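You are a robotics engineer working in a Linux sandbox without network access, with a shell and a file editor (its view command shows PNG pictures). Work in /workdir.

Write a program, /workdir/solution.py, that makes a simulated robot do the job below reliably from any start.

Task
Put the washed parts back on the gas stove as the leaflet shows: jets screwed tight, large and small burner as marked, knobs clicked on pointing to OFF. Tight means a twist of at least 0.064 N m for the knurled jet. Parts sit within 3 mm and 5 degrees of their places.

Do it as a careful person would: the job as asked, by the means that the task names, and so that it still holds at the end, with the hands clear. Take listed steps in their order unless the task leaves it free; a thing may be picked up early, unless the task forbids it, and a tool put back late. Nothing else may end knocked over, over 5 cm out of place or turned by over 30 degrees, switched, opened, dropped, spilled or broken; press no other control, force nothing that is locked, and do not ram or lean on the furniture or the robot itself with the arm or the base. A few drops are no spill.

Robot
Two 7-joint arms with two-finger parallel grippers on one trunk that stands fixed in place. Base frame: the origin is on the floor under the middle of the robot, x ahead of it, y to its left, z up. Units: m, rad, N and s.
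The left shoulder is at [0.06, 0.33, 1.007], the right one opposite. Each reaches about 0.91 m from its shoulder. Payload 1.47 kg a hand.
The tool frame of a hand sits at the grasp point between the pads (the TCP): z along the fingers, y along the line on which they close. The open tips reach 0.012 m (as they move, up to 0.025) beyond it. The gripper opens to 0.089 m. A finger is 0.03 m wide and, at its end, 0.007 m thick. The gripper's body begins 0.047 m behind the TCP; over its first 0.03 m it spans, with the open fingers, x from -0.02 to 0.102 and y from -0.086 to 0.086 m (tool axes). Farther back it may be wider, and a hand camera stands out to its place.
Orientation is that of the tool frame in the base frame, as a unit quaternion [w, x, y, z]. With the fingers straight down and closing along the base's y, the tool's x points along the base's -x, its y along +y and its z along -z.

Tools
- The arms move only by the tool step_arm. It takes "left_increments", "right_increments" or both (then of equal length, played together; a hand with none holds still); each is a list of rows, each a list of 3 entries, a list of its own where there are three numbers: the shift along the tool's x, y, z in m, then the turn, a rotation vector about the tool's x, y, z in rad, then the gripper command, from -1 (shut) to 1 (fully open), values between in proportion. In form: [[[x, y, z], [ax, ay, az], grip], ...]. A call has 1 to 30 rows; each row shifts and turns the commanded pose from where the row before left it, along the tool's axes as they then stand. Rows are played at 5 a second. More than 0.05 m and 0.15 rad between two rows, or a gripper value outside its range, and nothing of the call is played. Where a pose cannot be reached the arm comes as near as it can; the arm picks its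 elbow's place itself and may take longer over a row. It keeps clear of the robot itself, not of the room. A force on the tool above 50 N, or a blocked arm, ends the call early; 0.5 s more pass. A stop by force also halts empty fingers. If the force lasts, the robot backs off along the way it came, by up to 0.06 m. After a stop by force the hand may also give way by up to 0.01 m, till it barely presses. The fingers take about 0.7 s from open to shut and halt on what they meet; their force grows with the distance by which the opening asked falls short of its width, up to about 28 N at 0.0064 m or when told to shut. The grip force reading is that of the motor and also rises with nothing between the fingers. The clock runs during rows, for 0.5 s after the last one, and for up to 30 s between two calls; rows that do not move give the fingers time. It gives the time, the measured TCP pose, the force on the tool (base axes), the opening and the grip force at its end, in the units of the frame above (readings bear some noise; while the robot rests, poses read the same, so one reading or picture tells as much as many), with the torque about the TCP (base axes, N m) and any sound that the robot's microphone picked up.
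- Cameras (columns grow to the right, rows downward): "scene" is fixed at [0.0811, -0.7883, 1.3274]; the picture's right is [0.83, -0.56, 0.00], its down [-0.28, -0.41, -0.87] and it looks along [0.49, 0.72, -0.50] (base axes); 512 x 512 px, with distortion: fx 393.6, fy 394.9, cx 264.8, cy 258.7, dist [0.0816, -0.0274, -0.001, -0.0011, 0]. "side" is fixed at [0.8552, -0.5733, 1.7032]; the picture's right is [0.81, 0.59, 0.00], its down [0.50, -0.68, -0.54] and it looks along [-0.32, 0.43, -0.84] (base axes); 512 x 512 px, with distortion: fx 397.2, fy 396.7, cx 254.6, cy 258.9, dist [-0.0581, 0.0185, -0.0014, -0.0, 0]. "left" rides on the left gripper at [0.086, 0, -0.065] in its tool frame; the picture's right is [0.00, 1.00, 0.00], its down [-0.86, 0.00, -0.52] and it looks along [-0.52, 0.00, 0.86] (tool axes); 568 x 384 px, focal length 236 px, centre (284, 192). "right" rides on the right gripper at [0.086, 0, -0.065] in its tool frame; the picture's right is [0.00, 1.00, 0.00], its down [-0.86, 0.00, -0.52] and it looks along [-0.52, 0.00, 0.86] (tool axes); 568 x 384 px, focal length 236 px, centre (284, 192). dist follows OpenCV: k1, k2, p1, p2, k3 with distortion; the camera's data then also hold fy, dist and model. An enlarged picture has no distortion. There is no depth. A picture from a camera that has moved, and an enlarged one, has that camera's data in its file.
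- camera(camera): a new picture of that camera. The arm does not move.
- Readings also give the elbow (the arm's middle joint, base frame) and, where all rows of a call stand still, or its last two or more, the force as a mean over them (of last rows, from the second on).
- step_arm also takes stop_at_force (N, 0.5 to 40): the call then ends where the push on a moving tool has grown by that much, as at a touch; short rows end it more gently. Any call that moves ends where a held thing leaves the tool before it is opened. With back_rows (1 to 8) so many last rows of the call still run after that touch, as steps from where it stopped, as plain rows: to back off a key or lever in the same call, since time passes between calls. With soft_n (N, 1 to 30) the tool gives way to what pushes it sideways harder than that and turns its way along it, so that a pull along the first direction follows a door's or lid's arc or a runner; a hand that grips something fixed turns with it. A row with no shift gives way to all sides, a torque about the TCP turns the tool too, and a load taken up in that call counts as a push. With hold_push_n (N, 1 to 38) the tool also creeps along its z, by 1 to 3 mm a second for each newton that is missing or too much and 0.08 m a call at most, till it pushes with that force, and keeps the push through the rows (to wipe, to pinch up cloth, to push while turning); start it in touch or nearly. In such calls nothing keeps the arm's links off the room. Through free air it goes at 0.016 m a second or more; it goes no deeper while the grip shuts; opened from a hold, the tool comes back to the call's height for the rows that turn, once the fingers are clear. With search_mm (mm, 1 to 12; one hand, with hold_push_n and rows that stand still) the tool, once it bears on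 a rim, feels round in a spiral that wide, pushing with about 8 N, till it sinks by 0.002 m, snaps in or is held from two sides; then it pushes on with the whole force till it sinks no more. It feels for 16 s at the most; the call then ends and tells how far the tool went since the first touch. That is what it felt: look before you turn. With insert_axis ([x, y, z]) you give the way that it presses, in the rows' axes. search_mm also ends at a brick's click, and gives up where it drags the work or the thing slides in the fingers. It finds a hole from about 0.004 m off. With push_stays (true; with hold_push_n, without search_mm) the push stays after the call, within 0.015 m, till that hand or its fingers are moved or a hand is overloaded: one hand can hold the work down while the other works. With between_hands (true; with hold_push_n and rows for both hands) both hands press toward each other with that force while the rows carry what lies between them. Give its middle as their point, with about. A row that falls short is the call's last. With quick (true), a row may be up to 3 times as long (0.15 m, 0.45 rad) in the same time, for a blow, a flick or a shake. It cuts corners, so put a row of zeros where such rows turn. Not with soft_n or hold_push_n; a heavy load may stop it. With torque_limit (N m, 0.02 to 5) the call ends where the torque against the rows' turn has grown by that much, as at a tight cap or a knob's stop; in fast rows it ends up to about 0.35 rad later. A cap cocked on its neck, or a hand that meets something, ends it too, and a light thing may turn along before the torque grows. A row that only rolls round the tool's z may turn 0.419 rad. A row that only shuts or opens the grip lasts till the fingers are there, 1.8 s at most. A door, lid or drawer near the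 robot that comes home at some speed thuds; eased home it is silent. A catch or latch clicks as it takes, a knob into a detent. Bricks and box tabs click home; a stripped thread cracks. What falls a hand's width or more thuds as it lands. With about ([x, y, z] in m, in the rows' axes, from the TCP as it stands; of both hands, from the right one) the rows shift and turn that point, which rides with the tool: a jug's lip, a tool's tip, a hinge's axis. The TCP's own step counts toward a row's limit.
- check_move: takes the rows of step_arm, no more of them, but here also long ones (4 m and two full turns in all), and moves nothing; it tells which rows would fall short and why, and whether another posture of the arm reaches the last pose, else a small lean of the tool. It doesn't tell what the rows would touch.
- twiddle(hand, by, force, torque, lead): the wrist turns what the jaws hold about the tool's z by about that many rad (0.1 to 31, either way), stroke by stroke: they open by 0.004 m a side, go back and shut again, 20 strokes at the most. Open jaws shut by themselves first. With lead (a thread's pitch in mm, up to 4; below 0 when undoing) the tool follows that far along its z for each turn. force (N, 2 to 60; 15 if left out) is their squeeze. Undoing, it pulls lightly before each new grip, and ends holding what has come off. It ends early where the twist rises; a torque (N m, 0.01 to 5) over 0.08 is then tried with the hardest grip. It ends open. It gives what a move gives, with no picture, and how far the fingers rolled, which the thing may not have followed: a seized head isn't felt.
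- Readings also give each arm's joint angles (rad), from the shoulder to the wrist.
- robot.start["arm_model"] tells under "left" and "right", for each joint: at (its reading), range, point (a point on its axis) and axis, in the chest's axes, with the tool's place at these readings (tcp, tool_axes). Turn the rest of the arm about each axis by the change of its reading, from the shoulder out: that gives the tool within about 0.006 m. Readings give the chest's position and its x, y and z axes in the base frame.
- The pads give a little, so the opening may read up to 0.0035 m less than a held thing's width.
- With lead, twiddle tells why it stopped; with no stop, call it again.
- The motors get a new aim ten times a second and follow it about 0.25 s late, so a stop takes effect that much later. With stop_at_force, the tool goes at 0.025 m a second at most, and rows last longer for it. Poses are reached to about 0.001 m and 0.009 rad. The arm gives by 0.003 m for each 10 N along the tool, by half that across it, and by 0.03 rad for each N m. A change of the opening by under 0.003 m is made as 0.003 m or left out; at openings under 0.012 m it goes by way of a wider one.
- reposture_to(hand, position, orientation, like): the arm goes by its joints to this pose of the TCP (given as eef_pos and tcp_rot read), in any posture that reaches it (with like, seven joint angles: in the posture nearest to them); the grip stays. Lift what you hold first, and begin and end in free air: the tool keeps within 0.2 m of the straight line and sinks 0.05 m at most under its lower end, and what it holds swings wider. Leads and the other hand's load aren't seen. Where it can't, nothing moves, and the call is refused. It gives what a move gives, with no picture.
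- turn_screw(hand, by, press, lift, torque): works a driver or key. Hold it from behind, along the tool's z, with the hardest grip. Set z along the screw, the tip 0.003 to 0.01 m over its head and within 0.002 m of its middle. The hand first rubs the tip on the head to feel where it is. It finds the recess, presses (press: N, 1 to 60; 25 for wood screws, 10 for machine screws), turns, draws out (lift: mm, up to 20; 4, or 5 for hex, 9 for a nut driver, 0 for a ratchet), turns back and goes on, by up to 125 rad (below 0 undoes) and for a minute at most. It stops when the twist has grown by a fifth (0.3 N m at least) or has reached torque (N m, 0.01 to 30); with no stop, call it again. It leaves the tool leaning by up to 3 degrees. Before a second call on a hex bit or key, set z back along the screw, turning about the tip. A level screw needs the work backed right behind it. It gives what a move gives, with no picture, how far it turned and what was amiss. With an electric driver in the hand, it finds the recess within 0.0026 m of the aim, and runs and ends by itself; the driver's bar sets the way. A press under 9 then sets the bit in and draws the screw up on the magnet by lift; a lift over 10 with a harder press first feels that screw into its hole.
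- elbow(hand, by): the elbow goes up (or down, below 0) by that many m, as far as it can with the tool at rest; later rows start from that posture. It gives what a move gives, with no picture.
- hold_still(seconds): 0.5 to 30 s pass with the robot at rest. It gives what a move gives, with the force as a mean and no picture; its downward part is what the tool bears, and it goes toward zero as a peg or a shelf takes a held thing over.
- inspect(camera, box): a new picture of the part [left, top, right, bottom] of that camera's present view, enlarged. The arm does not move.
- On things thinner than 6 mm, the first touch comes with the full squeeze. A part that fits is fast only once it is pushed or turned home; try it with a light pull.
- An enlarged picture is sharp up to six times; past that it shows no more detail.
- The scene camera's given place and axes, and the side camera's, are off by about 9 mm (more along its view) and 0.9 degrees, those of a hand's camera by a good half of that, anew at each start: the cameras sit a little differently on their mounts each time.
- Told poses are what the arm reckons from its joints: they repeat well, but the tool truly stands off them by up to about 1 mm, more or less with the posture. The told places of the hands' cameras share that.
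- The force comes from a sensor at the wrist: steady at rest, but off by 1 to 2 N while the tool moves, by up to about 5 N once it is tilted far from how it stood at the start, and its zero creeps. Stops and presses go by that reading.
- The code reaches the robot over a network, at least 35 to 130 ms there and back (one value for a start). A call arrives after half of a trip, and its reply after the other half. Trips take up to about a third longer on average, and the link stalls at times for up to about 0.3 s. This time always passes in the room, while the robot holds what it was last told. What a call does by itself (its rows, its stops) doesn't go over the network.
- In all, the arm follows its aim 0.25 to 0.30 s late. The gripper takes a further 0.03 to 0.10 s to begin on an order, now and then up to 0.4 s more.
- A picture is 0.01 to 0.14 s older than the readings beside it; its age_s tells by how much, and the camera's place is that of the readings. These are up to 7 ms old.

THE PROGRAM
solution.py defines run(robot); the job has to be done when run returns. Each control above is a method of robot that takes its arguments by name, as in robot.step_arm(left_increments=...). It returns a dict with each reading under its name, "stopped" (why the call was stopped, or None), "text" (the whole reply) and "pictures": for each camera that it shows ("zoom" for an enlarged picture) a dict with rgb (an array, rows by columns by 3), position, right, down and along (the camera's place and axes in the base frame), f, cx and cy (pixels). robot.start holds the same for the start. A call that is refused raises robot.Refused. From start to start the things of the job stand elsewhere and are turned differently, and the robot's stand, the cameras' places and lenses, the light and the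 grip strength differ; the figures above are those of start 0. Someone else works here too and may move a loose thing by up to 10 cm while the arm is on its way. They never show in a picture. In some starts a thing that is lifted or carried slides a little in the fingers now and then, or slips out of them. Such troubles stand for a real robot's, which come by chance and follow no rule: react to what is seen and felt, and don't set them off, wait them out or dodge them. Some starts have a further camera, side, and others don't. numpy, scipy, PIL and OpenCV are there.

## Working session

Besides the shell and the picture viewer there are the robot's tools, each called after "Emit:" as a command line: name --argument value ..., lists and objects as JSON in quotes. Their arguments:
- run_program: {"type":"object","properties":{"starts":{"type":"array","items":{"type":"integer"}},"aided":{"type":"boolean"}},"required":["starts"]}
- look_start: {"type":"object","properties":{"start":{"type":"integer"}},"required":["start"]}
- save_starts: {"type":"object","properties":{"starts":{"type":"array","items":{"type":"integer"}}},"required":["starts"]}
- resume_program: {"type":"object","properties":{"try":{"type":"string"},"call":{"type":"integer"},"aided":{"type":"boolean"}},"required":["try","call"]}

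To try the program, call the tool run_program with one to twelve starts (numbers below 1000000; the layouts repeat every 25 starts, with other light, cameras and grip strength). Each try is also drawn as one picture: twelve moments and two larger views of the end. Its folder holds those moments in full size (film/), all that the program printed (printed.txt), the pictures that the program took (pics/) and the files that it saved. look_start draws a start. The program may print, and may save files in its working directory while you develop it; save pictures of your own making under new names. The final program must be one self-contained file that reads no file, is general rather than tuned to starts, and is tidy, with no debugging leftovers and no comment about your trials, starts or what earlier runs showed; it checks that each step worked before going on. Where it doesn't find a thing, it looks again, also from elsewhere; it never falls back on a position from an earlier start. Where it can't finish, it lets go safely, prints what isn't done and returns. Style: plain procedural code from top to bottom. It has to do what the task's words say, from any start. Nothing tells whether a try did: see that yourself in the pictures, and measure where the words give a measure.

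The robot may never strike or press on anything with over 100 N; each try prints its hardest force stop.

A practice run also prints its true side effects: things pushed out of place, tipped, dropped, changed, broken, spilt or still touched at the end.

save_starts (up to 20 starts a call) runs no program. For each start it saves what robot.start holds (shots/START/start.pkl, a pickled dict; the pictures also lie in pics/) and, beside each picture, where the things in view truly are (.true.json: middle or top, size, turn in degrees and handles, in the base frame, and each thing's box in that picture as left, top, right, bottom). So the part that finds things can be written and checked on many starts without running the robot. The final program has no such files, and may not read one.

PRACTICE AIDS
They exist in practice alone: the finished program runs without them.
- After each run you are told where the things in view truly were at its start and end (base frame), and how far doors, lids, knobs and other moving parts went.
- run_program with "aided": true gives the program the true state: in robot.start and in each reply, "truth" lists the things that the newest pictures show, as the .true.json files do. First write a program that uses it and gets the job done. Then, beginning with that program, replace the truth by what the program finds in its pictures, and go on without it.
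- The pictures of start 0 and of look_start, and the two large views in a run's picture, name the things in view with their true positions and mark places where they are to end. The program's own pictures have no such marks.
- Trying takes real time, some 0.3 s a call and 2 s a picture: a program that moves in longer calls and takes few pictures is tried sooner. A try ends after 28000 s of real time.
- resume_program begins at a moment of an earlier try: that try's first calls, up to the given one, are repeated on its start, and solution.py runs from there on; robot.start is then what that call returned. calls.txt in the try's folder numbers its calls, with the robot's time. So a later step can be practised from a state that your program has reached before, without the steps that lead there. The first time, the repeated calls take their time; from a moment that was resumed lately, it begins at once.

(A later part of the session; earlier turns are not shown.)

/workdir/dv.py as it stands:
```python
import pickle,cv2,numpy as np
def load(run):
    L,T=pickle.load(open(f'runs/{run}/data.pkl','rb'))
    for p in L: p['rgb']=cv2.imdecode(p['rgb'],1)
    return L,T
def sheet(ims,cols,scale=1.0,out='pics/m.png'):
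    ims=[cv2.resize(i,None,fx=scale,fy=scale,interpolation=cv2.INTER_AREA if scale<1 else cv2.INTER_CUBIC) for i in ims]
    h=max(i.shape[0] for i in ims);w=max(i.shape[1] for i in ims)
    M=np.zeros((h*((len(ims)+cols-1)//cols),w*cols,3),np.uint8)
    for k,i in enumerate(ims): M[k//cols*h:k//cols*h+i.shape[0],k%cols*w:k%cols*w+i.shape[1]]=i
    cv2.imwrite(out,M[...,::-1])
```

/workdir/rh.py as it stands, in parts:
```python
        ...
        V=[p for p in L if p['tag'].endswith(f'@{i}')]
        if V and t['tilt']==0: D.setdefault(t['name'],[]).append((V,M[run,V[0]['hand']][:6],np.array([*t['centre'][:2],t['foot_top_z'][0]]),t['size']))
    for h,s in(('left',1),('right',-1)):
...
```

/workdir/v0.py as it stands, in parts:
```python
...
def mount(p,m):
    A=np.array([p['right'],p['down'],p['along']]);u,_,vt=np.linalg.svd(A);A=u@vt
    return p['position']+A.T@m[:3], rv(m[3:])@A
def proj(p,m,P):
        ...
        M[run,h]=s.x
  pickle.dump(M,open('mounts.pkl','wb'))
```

Emit:
run_program --starts '[9]'

```text
start 9: the program ran to its end; ended at 165 s after 103 calls; force stops 0; side effects: none; picture: runs/008_start9/film.png
truly, at the start (base frame, m): gas stove middle [0.619, -0.01, 0.787], turned -90.0 degrees; drip dish middle [0.504, 0.298, 0.756], turned 86.0 degrees; large burner base middle [0.744, -0.456, 0.767], turned 73.0 degrees; large flame ring middle [0.618, 0.444, 0.755], turned -128.0 degrees; large burner cap middle [0.517, -0.464, 0.756], turned -17.0 degrees; pan support middle [0.665, 0.285, 0.782], turned -90.0 degrees; drip dish middle [0.445, -0.334, 0.756], turned -178.0 degrees; small burner base middle [0.695, 0.42, 0.767], turned -90.0 degrees; small flame ring middle [0.609, -0.429, 0.755], turned -179.0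 degrees; small burner cap middle [0.48, 0.42, 0.756], turned -90.0 degrees; pan support middle [0.665, -0.305, 0.782], turned -90.0 degrees; knurled jet middle [0.448, 0.058, 0.759], turned -163.0 degrees; gas knob middle [0.41, -0.019, 0.761], turned 41.0 degrees; knurled jet middle [0.456, 0.184, 0.759], turned -34.0 degrees; gas knob middle [0.421, -0.151, 0.761], turned 50.0 degrees; draining board middle [0.58, -0.01, 0.748], turned -90.0 degrees
truly, at the end (base frame, m): gas stove middle [0.619, -0.01, 0.787], turned -90.0 degrees; drip dish middle [0.504, 0.298, 0.756], turned 86.0 degrees; large burner base middle [0.744, -0.456, 0.767], turned 73.0 degrees; large flame ring middle [0.618, 0.444, 0.755], turned -128.0 degrees; large burner cap middle [0.517, -0.464, 0.756], turned -17.0 degrees; pan support middle [0.665, 0.285, 0.782], turned -90.0 degrees; drip dish middle [0.445, -0.333, 0.756], turned -178.0 degrees; small burner base middle [0.695, 0.42, 0.767], turned -90.0 degrees; small flame ring middle [0.609, -0.429, 0.755], turned -179.0 degrees; small burner cap middle [0.48, 0.42, 0.756], turned -90.0 degrees; pan support middle [0.664, -0.305, 0.782], turned -90.0 degrees; knurled jet middle [0.448, 0.058, 0.759], turned -163.0 degrees; gas knob middle [0.41, -0.019, 0.761], turned 41.0 degrees; knurled jet middle [0.456, 0.184, 0.759], turned -34.0 degrees; gas knob middle [0.421, -0.151, 0.761], turned 50.0 degrees
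.3, 0.1, 0.0] [-0.02, 0.05, 0.01] w 0.0128 28.0 t 36.8 
dish
 r [ 0.4445 -0.2674  0.7781] err [-0.5 -0.4 -0.9] [ 0.1  0.  -0.2] F [0.1, 0.4, 0.1] [-0.06, 0.02, 0.01] w 0.02 0.1 t 43.7 
 r [ 0.4447 -0.2674  0.7786] err [-0.3 -0.4 -0.4] [-0.2  0.  -0.2] F [0.0, 0.4, 1.0] [-0.18, 0.03, -0.01] w 0.0056 26.9 t 45.2 
 r [ 0.4443 -0.2678  0.8988] err [-0.7 -0.8 -1.2] [ 0.2  0.  -0.2] F [-0.3, 0.1, -0.9] [0.03, -0.04, 0.0] w 0.0044 26.2 t 46.4 
 r [ 0.4996 -0.0699  0.9996] err [-0.4  0.1 -0.4] [ 0.  -0.  -0.2] F [0.0, 0.5, -0.7] [-0.05, 0.06, 0.0] w 0.0044 26.8 t 51.5 
 r [ 0.4451 -0.2668  0.7791] err [0.1 0.2 0.1] [-0.3  0.   0.1] F [0.8, 0.7, 1.9] [-0.25, 0.0, 0.08] w 0.0056 27.0 t 66.1 
support
 r [ 0.6298 -0.2704  0.8287] err [-0.2 -0.4 -1.3] [-0.  -0.1  0.1] F [0.0, 0.1, 0.2] [-0.03, 0.0, 0.01] w 0.0248 0.1 t 73.1 
 r [ 0.6299 -0.2703  0.8289] err [-0.1 -0.3 -1.1] [-0.  -0.1  0.1] F [-0.8, 0.3, 1.3] [0.17, 0.14, 0.03] w 0.0068 27.3 t 74.5 
 r [ 0.6305 -0.27    0.8988] err [ 0.5  0.  -1.2] [0.1 0.2 0.1] F [0.4, -0.1, -3.0] [0.13, 0.17, 0.01] w 0.0068 27.8 t 75.7 
 r [ 0.5002 -0.1306  0.9987] err [ 0.2 -0.6 -1.3] [ 0.1 -0.2 -0.1] F [0.2, 0.1, -3.3] [-0.14, -0.01, 0.03] w 0.0068 28.5 t 82.0 
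 r [ 0.6297 -0.2703  0.8295] err [-0.3 -0.3 -0.5] [-0.  -0.1 -0. ] F [0.3, 0.1, -2.3] [0.06, 0.14, 0.0] w 0.0068 28.1 t 98.5 
 r [ 0.5009 -0.1108  0.9991] err [ 0.9 -0.8 -0.9] [-0.1  0.  -0.1] F [0.5, 0.0, 0.1] [-0.02, -0.01, 0.08] w 0.0888 0.1 t 109.0 
 r [ 0.501  -0.1105  0.9988] err [ 1.  -0.5 -1.2] [0.  0.  0.5] F [0.8, 0.2, 0.8] [-0.07, -0.03, 0.1] w 0.0296 0.1 t 123.9 
 r [ 0.5396 -0.1009  0.8384] err [ 0.7 -0.9  4.8] [ 1.  -0.5 -0. ] F [-0.9, 0.1, 11.4] [0.49, 0.27, 0.05] w 0.0888 0.1 t 139.4 
 r [ 0.6054 -0.1001  0.8648] err [ 0.1 -0.1 -1.2] [ 0.   0.  -0.1] F [0.2, 0.3, 0.0] [-0.05, 0.03, -0.01] w 0.0888 0.0 t 144.3 
 r [ 0.5789 -0.0997  0.8419] err [ 0.3  0.3 -1.7] [-0.   0.1 -0.2] F [-0.3, -0.1, 0.6] [0.0, 0.06, 0.04] w 0.0888 0.0 t 148.7 
 r [ 0.4203 -0.093   0.8322] err [-0.  -0.7 -1.4] [ 0.  -0.2  0.2] F [-0.1, -0.5, 0.2] [-0.02, 0.02, 0.08] w 0.0888 0.1 t 154.5 
 r [ 0.5111 -0.304   0.8717] err [ 0.1  1.  -0.2] [ 0. -0.  0.] F [-0.1, -0.3, 0.7] [0.0, 0.1, 0.06] w 0.0888 0.2 t 159.9 
 r [ 0.5475 -0.3922  0.9968] err [ -8.6  21.7 124.9] [-0.1  0.1 -8.7] F [-0.1, -0.3, 0.3] [-0.01, 0.03, 0.04] w 0.0888 0.1 t 163.9  right hand out of reach, approached as far as the arm can: row 1 (row 1: joint 1, 6 at its end (1 is at the shoulder); short by 0.04 m and 0.052 rad)
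```

```bash
cd /workdir; python3 - <<'E'
from dv import *
L,T=load('008_start9')
sheet([p['rgb'] for p in L][:18],3,0.9)
print([(p['f'],p['tag']) for p in L])
E
head -6 runs/008_start9/printed.txt | cut -c1-200
```

```text
[(846.6, 'hand'), (1410.4, 'side'), (1410.4, 'side'), (254.4, 'hand'), (423.3, 'side'), (423.3, 'side'), (235.9, 'hand'), (353.5, 'side'), (353.5, 'side'), (306.6, 'side'), (306.0, 'side'), (306.6, 'side'), (306.6, 'side'), (1415.4, 'x'), (1410.4, 'x'), (1410.4, 'x'), (1415.4, 'x'), (471.8, 'x'), (471.8, 'x')]
 l [0.5002 0.2994 1.1003] err [ 0.2 -0.6  0.3] [ 0.1 -0.2 -0. ] F [0.1, 0.0, 0.0] [-0.01, 0.0, 0.0] w 0.0888 0.0 t 3.0 
 r [ 0.4999 -0.3005  0.9996] err [-0.1 -0.5 -0.4] [ 0.1  0.1 -0.2] F [0.3, 0.0, -0.5] [-0.01, 0.05, 0.0] w 0.0888 0.0 t 6.0 
 r [ 0.5 -0.3  1. ] err [0. 0. 0.] [0.  0.1 0. ] F [0.2, -0.2, 0.1] [0.02, 0.03, 0.01] w 0.0888 0.1 t 9.1 
knob
 r [ 0.4209 -0.1508  0.7852] err [-0.1  0.2  0.2] [-0.1  0.   0.2] F [0.4, 0.0, 0.0] [-0.01, 0.05, 0.01] w 0.0296 0.1 t 13.3 
 r [ 0.4208 -0.1509  0.7851] err [-0.2  0.1  0.1] [-0.1  0.   0.2] F [0.0, 0.0, 0.0] [-0.01, 0.01, 0.0] w 0.0128 27.6 t 14.8 
```

View /workdir/pics/m.png

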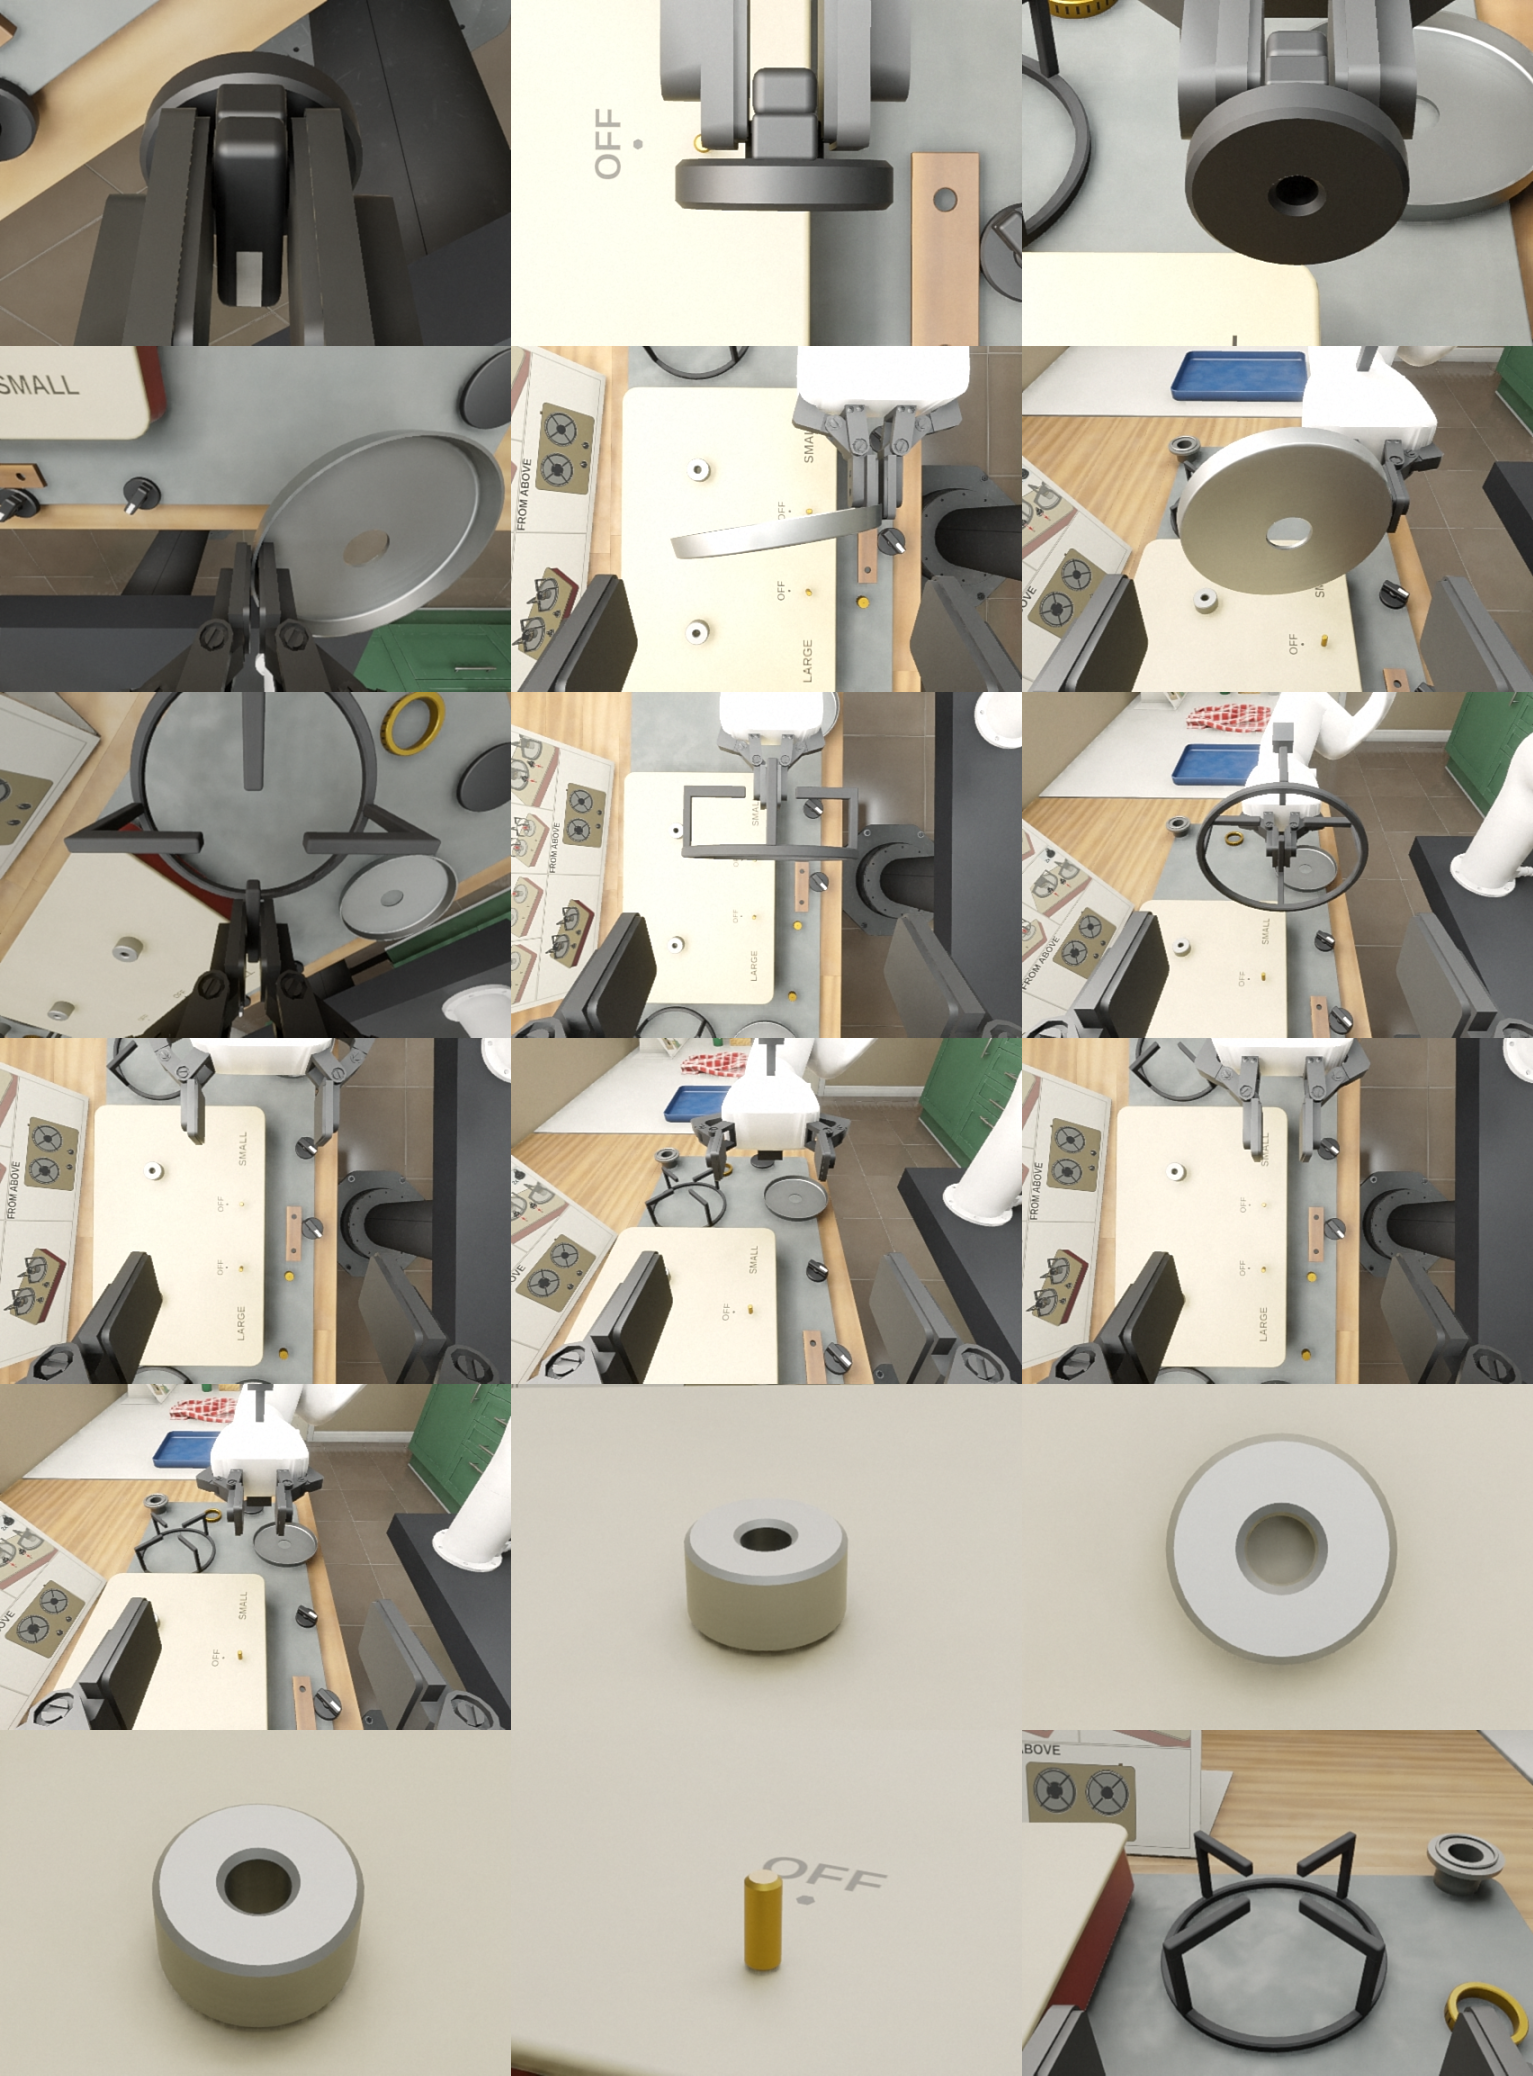

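```bash
cd /workdir
cat > p1_head.py <<'E'
"""Put the washed parts back on the two-burner gas stove, in the order of its leaflet."""
import cv2
import numpy as np
from scipy.optimize import least_squares
from scipy.spatial.transform import Rotation

MM = 0.001
UP = np.array([0.0, 0.0, 1.0])

# Shapes in mm. A part's frame has its origin in the middle of its underside and z up its axis.
# "outline" is the cut (radius, height) of the turned body, "blocks" are (x0, x1, y0, y1, z0, z1).
SHAPES = {
    "post": dict(outline=[(0, 0), (13, 0), (13, 13), (12, 14), (5.2, 14), (4, 12.8), (4, 4), (0, 4)]),
    "stem": dict(outline=[(0, 0), (3, 0), (3, 15.2), (2.2, 16), (0, 16)]),
    "jet": dict(outline=[(0, 0), (2.8, 0), (3.6, 0.8), (3.6, 5.5), (6.5, 5.5), (7.3, 6.5), (7.3, 16.5),
                         (6.5, 17.5), (0.8, 17.5), (0.8, 16), (0, 16)]),
    "dish": dict(outline=[(14, 0), (66, 0), (68, 2), (68, 13), (66.3, 13), (65, 3), (14, 2.5)]),
    "large base": dict(outline=[(14, 0), (18, 0), (18, 20), (29, 25), (29, 30), (23.3, 30), (23.3, 33), (22.3, 34),
                                (21, 34), (21, 30), (14, 30)]),
    "small base": dict(outline=[(14, 0), (18, 0), (18, 20), (22, 25), (22, 30), (16.3, 30), (16.3, 33), (15.3, 34),
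                                (14, 34)]),
    "large ring": dict(outline=[(24.8, 0), (29, 0), (29, 10.2), (28.2, 11), (24.8, 11), (24, 10.2), (24, 0.8)]),
    "small ring": dict(outline=[(17.8, 0), (22, 0), (22, 10.2), (21.2, 11), (17.8, 11), (17, 10.2), (17, 0.8)]),
    "large cap": dict(outline=[(0, 0), (22, 0), (23.2, 1.2), (23.2, 5.5), (29.3, 5.5), (29.3, 10.5), (27.5, 12), (0, 12)]),
    "small cap": dict(outline=[(0, 0), (15, 0), (16.2, 1.2), (16.2, 5.5), (22.3, 5.5), (22.3, 10.5), (20.5, 12), (0, 12)]),
    "support": dict(outline=[(69.5, 0), (76, 0), (76, 8), (69.5, 8)],
                    blocks=[(22, 76, -3, 3, 56, 64), (70, 76, -3, 3, 8, 64)], copies=4),
    "knob": dict(outline=[(4, 0), (18, 0), (18, 7), (17, 8), (0, 8), (0, 6), (3.2, 6), (3.2, 0.8)],
                 blocks=[(-17, 17, -5, 5, 8, 21.7), (5, 16, -2, 2, 21.7, 22)]),
}
E
cat > p2_vision.py <<'E'


# ---------------------------------------------------------------- geometry

def turn(vector):
    return Rotation.from_rotvec(vector).as_matrix()


def unit(v):
    return v / np.maximum(np.linalg.norm(v, axis=-1, keepdims=True), 1e-12)


def swing(a, b):
    """The shortest rotation that takes direction a to direction b."""
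    axis = np.cross(a, b)
    if np.linalg.norm(axis) < 1e-9:
        return np.eye(3) if a @ b > 0 else turn(np.pi * unit(np.cross(a, [0.6, 0.8, 0.1])))
    return turn(unit(axis) * np.arctan2(np.linalg.norm(axis), a @ b))


def lean(rot):
    """Angle in degrees between a part's axis and the vertical."""
    return np.degrees(np.arccos(np.clip(rot[2, 2], -1, 1)))


def tip_reach(opening):
    """How far the finger tips reach beyond the TCP at this opening."""
    return np.sqrt(0.055 ** 2 - (opening / 2 - 0.009) ** 2) - 0.030


def make_model(shape):
    """Edge points with their tangents, and a look-up table of the solid, for one shape."""
    outline = np.array(shape["outline"], float) * MM
    radius, height = outline.max(axis=0)
    points, tangents, blocks = [], [], []
    for r, h in outline[outline[:, 0] > 0]:
        a = np.linspace(0, 2 * np.pi, int(np.clip(90 * np.sqrt(r / radius), 16, 90)), endpoint=False)
        points.append(np.c_[r * np.cos(a), r * np.sin(a), np.full(len(a), h)])
        tangents.append(np.c_[-np.sin(a), np.cos(a), np.zeros(len(a))])
    copies = shape.get("copies", 1)
    for block in np.array(shape.get("blocks", []), float).reshape(-1, 3, 2) * MM:
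        height = max(height, block[2, 1])
        for k in range(copies):
            spin = turn(UP * 2 * np.pi * k / copies)
            low, high = np.sort(spin @ block, axis=1).T
            blocks.append((low, high))
            for axis in range(3):
                count = int((high - low)[axis] / (radius / 12))
                for corner in range(4 * (count > 1)):
                    edge = np.tile(low, (count, 1))
                    edge[:, axis] += (high - low)[axis] * (np.arange(count) + 0.5) / count
                    for other, upper in (((axis + 1) % 3, corner & 1), ((axis + 2) % 3, corner & 2)):
                        if upper:
                            edge[:, other] = high[other]
                    points.append(edge)
                    tangents.append(np.tile(np.eye(3)[axis], (count, 1)))
    solid = np.zeros((int(height / 1e-4) + 3, int(radius / 1e-4) + 3), np.uint8)
    cv2.fillPoly(solid, [np.round(outline / 1e-4).astype(np.int32) + [0, 1]], 1)
    walls = [(a, b) for a, b in zip(outline, outline[1:]) if b[1] - a[1] > 3 * MM and a[0] == b[0]]
    return dict(points=np.vstack(points), tangents=np.vstack(tangents), blocks=blocks, walls=walls,
                solid=cv2.erode(solid, np.ones((5, 5))) > 0, radius=radius, height=height)


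MODELS = {kind: make_model(shape) for kind, shape in SHAPES.items()}


def middle(part):
    return part["pos"] + part["rot"][:, 2] * MODELS[part["kind"]]["height"] / 2


def blocked(points, eye, low, high):
    """Which of the lines from the points to the eye pass through the box."""
    ray = eye - points + 1e-12
    a, b = (low - points) / ray, (high - points) / ray
    return np.maximum(np.minimum(a, b).max(axis=1), 0) < np.minimum(np.maximum(a, b).min(axis=1), 1)


def visible_edges(part, view):
    """The part's edge points and tangents (base frame) that neither the part nor the fingers hide."""
    model = MODELS[part["kind"]]
    eye = (view["eye"] - part["pos"]) @ part["rot"]
    points, tangents = [model["points"]], [model["tangents"]]
    bearing, distance = np.arctan2(eye[1], eye[0]), np.hypot(eye[0], eye[1])
    for (r, h0), (_, h1) in model["walls"]:
        if distance > r + 0.15 * abs(eye[2]):
            h = np.linspace(h0, h1, 2 + int(10 * (h1 - h0) / model["radius"] * distance / np.linalg.norm(eye)))[1:-1]
            for a in bearing + np.arccos(r / distance) * np.array([-1, 1]):
                points.append(np.c_[np.full(len(h), r * np.cos(a)), np.full(len(h), r * np.sin(a)), h])
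                tangents.append(np.tile(UP, (len(h), 1)))
    points, tangents = np.vstack(points), np.vstack(tangents)
    depth = min(2 * model["radius"] + model["height"], 1.2 * model["height"] / max(abs(unit(eye)[2]), 0.05))
    ray = points[:, None] + unit(eye - points)[:, None] * (depth * np.linspace(0.1, 1, 36) ** 2)[:, None]
    rows, cols = model["solid"].shape
    seen = ~model["solid"][np.clip(ray[..., 2] / 1e-4 + 1, 0, rows - 1).astype(int),
                           np.minimum(np.hypot(ray[..., 0], ray[..., 1]) / 1e-4, cols - 1).astype(int)].any(axis=1)
    points, tangents = points[seen], tangents[seen]
    for low, high in model["blocks"]:
        seen = ~blocked(points, eye, low + 1e-4, high - 1e-4)
        points, tangents = points[seen], tangents[seen]
    points, tangents = part["pos"] + points @ part["rot"].T, tangents @ part["rot"].T
    tcp, rot = view["tool"]
    local, eye = (points - tcp) @ rot, (view["eye"] - tcp) @ rot
    half, tip = view["opening"] / 2, tip_reach(view["opening"])
    seen = np.ones(len(points), bool)
    for side in (-1, 1):
        for outer, end in ((0.008, tip), (0.016, tip - 0.007), (0.045, tip - 0.04)):
            y0, y1 = sorted((side * half, side * (half + outer)))
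            seen &= ~blocked(local, eye, np.array([-0.016, y0, -0.08]), np.array([0.016, y1, end]))
    return points[seen], tangents[seen]


# ---------------------------------------------------------------- pictures

def mounted(picture, mount):
    """The camera's true place and axes, given how it sits off its told mount (shift, turn)."""
    axes = Rotation.from_matrix(np.array([picture["right"], picture["down"], picture["along"]])).as_matrix()
    return np.asarray(picture["position"]) + mount[:3] @ axes, turn(mount[3:]) @ axes


def project(view, points):
    d = (points - view["eye"]) @ view["axes"].T
    return d[..., :2] / np.maximum(d[..., 2:], 1e-3) * view["f"] + view["centre"]


def on_level(view, pixels, z):
    """Where the sight lines through the pixels meet the level z."""
    d = (np.asarray(pixels, float) - view["centre"]) / view["f"]
    ray = d @ view["axes"][:2] + view["axes"][2]
    return view["eye"] + ray * (z - view["eye"][2]) / np.minimum(ray[..., 2:], -1e-3)


def colours(view, points):
    """The picture's colours at the points; nan for those outside it."""
    pixels = project(view, points).reshape(-1, 1, 2).astype(np.float32)
    found = cv2.remap(view["smooth"], pixels, None, cv2.INTER_LINEAR, borderValue=[np.nan] * 3)
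    return found.reshape(points.shape)


def make_view(picture, mount, tool, opening):
    """A picture with its camera and its edge points, found to a fraction of a pixel."""
    smooth = cv2.GaussianBlur(picture["rgb"].astype(np.float32), (0, 0), 0.9)
    gx, gy = cv2.Sobel(smooth, cv2.CV_32F, 1, 0) / 8, cv2.Sobel(smooth, cv2.CV_32F, 0, 1) / 8
    a, b = (gx * gx - gy * gy).sum(axis=2), 2 * (gx * gy).sum(axis=2)
    a, b = cv2.GaussianBlur(a, (0, 0), 0.6), cv2.GaussianBlur(b, (0, 0), 0.6)
    size, angle = np.sqrt(np.hypot(a, b)), np.arctan2(b, a) / 2
    normal = np.dstack([np.cos(angle), np.sin(angle)])
    grid = np.dstack(np.meshgrid(*(np.arange(n, dtype=np.float32) for n in size.shape[::-1])))
    ahead, behind = (cv2.remap(size, grid + s * normal, None, cv2.INTER_LINEAR) for s in (1, -1))
    noise = max(float(np.median(size)), 0.5)
    ridge = (size >= ahead) & (size > behind) & (size > 2 * noise)
    ridge[:2] = ridge[-2:] = ridge[:, :2] = ridge[:, -2:] = False
    size, ahead, behind, normal = size[ridge], ahead[ridge], behind[ridge], normal[ridge]
    spots = grid[ridge] + normal * (0.5 * (behind - ahead) / (ahead + behind - 2 * size))[:, None]
    index = np.zeros(ridge.shape, np.float32)
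    index[ridge] = 1 + np.arange(len(spots))
    index = np.where(ridge, index, cv2.dilate(index, np.ones((2, 2)))).astype(int)
    eye, axes = mounted(picture, mount)
    return dict(picture=picture, smooth=smooth, eye=eye, axes=axes, f=picture["f"], tool=tool, opening=opening,
                centre=np.array([picture["cx"], picture["cy"]]) - 0.5, index=index,
                spots=np.vstack([[0, 0], spots]), normals=np.vstack([[1, 0], normal]),
                weights=np.r_[0, 1 - (2 * noise / size) ** 1.2])


def match_edges(view, points, tangents, spread):
    """For each model edge point: how far along its normal the picture's edges lie, and how sure that is."""
    pixels = project(view, points)
    rows, cols = view["index"].shape
    inside = (pixels > 3).all(axis=1) & (pixels < [cols - 4, rows - 4]).all(axis=1)
    points, tangents, pixels = points[inside], tangents[inside], pixels[inside]
    along = unit(project(view, points + 1e-4 * tangents) - pixels)
    normal = np.c_[-along[:, 1], along[:, 0]]
    local = (points - view["eye"]) @ view["axes"].T
    scale = view["f"] / local[:, 2]
    sigma = max(spread * view["f"] / np.linalg.norm(local.sum(axis=0) / max(len(local), 1) + 1e-3), 0.8)
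    steps = np.arange(-np.ceil(2.3 * sigma), np.ceil(2.3 * sigma) + 1)
    probe = np.rint(pixels[:, None] + normal[:, None] * steps[:, None]).astype(int)
    hit = view["index"][np.clip(probe[..., 1], 0, rows - 1), np.clip(probe[..., 0], 0, cols - 1)]
    i, j = np.nonzero(hit)
    hit = hit[i, j]
    gap = ((view["spots"][hit] - pixels[i]) * normal[i]).sum(axis=1)
    agree = (view["normals"][hit] * normal[i]).sum(axis=1) ** 2
    weight = view["weights"][hit] * agree ** 12 * np.exp(-0.5 * (gap / sigma) ** 2)
    total = np.bincount(i, weight, len(points))
    best = np.zeros(len(points))
    np.maximum.at(best, i, weight)
    offset = np.bincount(i, weight * gap, len(points)) / (total + 1e-9)
    slope = np.c_[normal, -(normal * local[:, :2]).sum(axis=1) / local[:, 2]] @ view["axes"]
    return points, slope, offset / scale, best, scale / sigma


def edge_score(part, views):
    """Share (0 to 1) of the part's visible edges that the pictures show where they should be."""
    found = [match_edges(view, *visible_edges(part, view), 0.2 * MM)[3] for view in views]
    found = np.concatenate(found)
    return found.sum() / max(len(found), 40)


def settle(part, views, spread, slack):
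    """Slide a part's model onto the edges in the pictures, from about `spread` away.

    slack holds how far it may well be off along and about x, y and z."""
    part = dict(part)
    firmness = 1 / np.maximum(np.array(slack, float), 1e-7) ** 2
    moved = np.zeros(6)
    while True:
        edges = [visible_edges(part, view) for view in views]
        for _ in range(3):
            centre = middle(part)
            lhs, rhs = np.diag(firmness), -firmness * moved
            for view, (points, tangents) in zip(views, edges):
                points, slope, offset, sure, sharpness = match_edges(view, points, tangents, spread)
                jacobian = np.c_[slope, np.cross(points - centre, slope)]
                weighted = jacobian * (0.3 * sure * sharpness ** 2)[:, None]
                lhs, rhs = lhs + weighted.T @ jacobian, rhs + weighted.T @ offset
            step = 1.3 * np.linalg.solve(lhs + np.diag(firmness) * 0.3, rhs)
            moved += step
            spin = turn(step[3:])
            part.update(pos=centre + step[:3] + spin @ (part["pos"] - centre), rot=spin @ part["rot"])
            edges = [(centre + step[:3] + (p - centre) @ spin.T, t @ spin.T) for p, t in edges]
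        if spread < 0.16 * MM:
            part["score"] = edge_score(part, views)
            return part
        spread *= 0.55


def fit(guesses, views, spread, slack):
    """The best fit from several guesses, polished by small shakes out of near misses."""
    best = max((settle(guess, views, spread, slack) for guess in guesses), key=lambda p: p["score"])
    axes = views[-1]["axes"]
    for shift in np.vstack([axes[:2], -axes[:2], 3 * axes[2], -3 * axes[2]]) * 0.8 * MM:
        shift = shift * (np.array(slack[:3]) > 0.5 * MM)
        other = settle(dict(best, pos=best["pos"] + shift), views, 0.4 * MM, slack)
        if other["score"] > best["score"]:
            best = other
    return best
E
cat > dv2.py <<'E'
from dv import *
exec(open('p1_head.py').read());exec(open('p2_vision.py').read())
M=pickle.load(open('mounts.pkl','rb'))
def V(p,m): return make_view(p,m,p['pose'],p['width'])
def draw(view,parts,col=(255,0,255),k=1):
    im=cv2.resize(view['picture']['rgb'],None,fx=k,fy=k,interpolation=cv2.INTER_CUBIC)
    for part in parts:
        for u,v in (project(view,visible_edges(part,view)[0])+0.5)*k-0.5: cv2.circle(im,(int(np.clip(u,-99,9999)*16),int(np.clip(v,-99,9999)*16)),14,col,-1,cv2.LINE_AA,4)
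    return im
KIND={'knurled jet':'jet','drip dish':'dish','gas knob':'knob','pan support':'support'}
def kind(n): return KIND.get(n) or n.replace('burner ','').replace('flame ','')
def tpart(t):
    k=kind(t['name']);yaw=np.radians(t['yaw']+(45 if k=='support' else 90 if k=='knob' else 0))
    return dict(kind=k,pos=np.array([*t['centre'][:2],t['foot_top_z'][0]]),rot=turn(UP*yaw))
E
cat > ba.py <<'E'
from dv2 import *
import sys,time
D={}
for run in (0,1,4,8,11):
    L,T=load(f'007_start{run}');c=np.array([t for t in T if t['name']=='gas stove'][0]['centre'])
    for i,t in enumerate(T):
        P=[p for p in L if p['tag'].endswith(f'@{i}')]
        if P and t['tilt']==0: D.setdefault(kind(t['name']),[]).append([[V(p,M[run,p['hand']][:6]) for p in P],tpart(t)])
    for h,s in(('left',1),('right',-1)):
        D.setdefault('post',[]).append([[V(p,M[run,h][:6]) for p in L if p['tag']=='post' and p['hand']==h],dict(kind='post',pos=np.array([c[0]+0.026,c[1]+s*0.09,0.808]),rot=np.eye(3))])
        D.setdefault('stem',[]).append([[V(p,M[run,h][:6]) for p in L if p['tag']=='stem0' and p['hand']==h][1:],dict(kind='stem',pos=np.array([c[0]-0.0965,c[1]-0.046,0.808]),rot=np.eye(3))])
ims=[]
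for k,items in D.items():
    t0=time.time();R=[fit([p],v,1.5*MM,[.003,.003,.003,0,0,.1]) for v,p in items]
    d=np.array([r['pos']-p['pos'] for r,(v,p) in zip(R,items)])*1e3
    print(k,'n',len(R),'d',d.mean(0).round(2),d.std(0).round(2),'score',np.round([r['score'] for r in R],2),'%.1fs'%((time.time()-t0)/len(R)))
    ims.append(draw(items[-1][0][1],[R[-1]]))
sheet(ims,3,1)
E
python3 ba.py
```

```text
dish n 10 d [ 0.26  0.29 -0.67] [0.54 0.67 1.26] score [0.64 0.64 0.57 0.51 0.58 0.56 0.61 0.5  0.64 0.64] 0.1s
large base n 5 d [ 0.32  0.92 -1.52] [0.49 1.   1.47] score [0.44 0.43 0.44 0.37 0.51] 0.2s
large ring n 4 d [-0.36  0.12 -0.03] [0.28 0.96 0.39] score [0.51 0.49 0.6  0.57] 0.1s
large cap n 5 d [ 0.38  0.45 -0.94] [0.43 0.7  0.82] score [0.43 0.48 0.45 0.33 0.44] 0.1s
support n 9 d [ 0.47  0.38 -0.98] [0.49 1.01 0.96] score [0.51 0.48 0.53 0.51 0.52 0.53 0.46 0.54 0.56] 0.1s
small base n 5 d [-0.21 -0.02  0.01] [0.4  0.98 1.31] score [0.59 0.39 0.43 0.44 0.51] 0.1s
small ring n 4 d [ 0.12  0.79 -1.56] [0.87 1.04 1.5 ] score [0.45 0.49 0.4  0.52] 0.1s
small cap n 5 d [-0.19  0.24  0.34] [0.39 0.92 0.82] score [0.35 0.39 0.38 0.42 0.46] 0.1s
jet n 8 d [ 0.17  0.64 -0.52] [0.4  0.71 0.71] score [0.35 0.44 0.37 0.43 0.41 0.44 0.46 0.5 ] 0.1s
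knob n 7 d [-0.16  0.6  -0.9 ] [0.47 0.64 0.78] score [0.47 0.43 0.55 0.5  0.53 0.36 0.5 ] 0.1s
post n 10 d [2.9  0.35 0.11] [2.04 1.87 1.18] score [0.06 0.47 0.68 0.24 0.57 0.54 0.48 0.09 0.75 0.7 ] 0.1s
stem n 10 d [ 0.46  0.61 -0.07] [0.46 1.02 0.47] score [0.56 0.55 0.58 0.45 0.64 0.59 0.63 0.55 0.71 0.54] 0.3s
```

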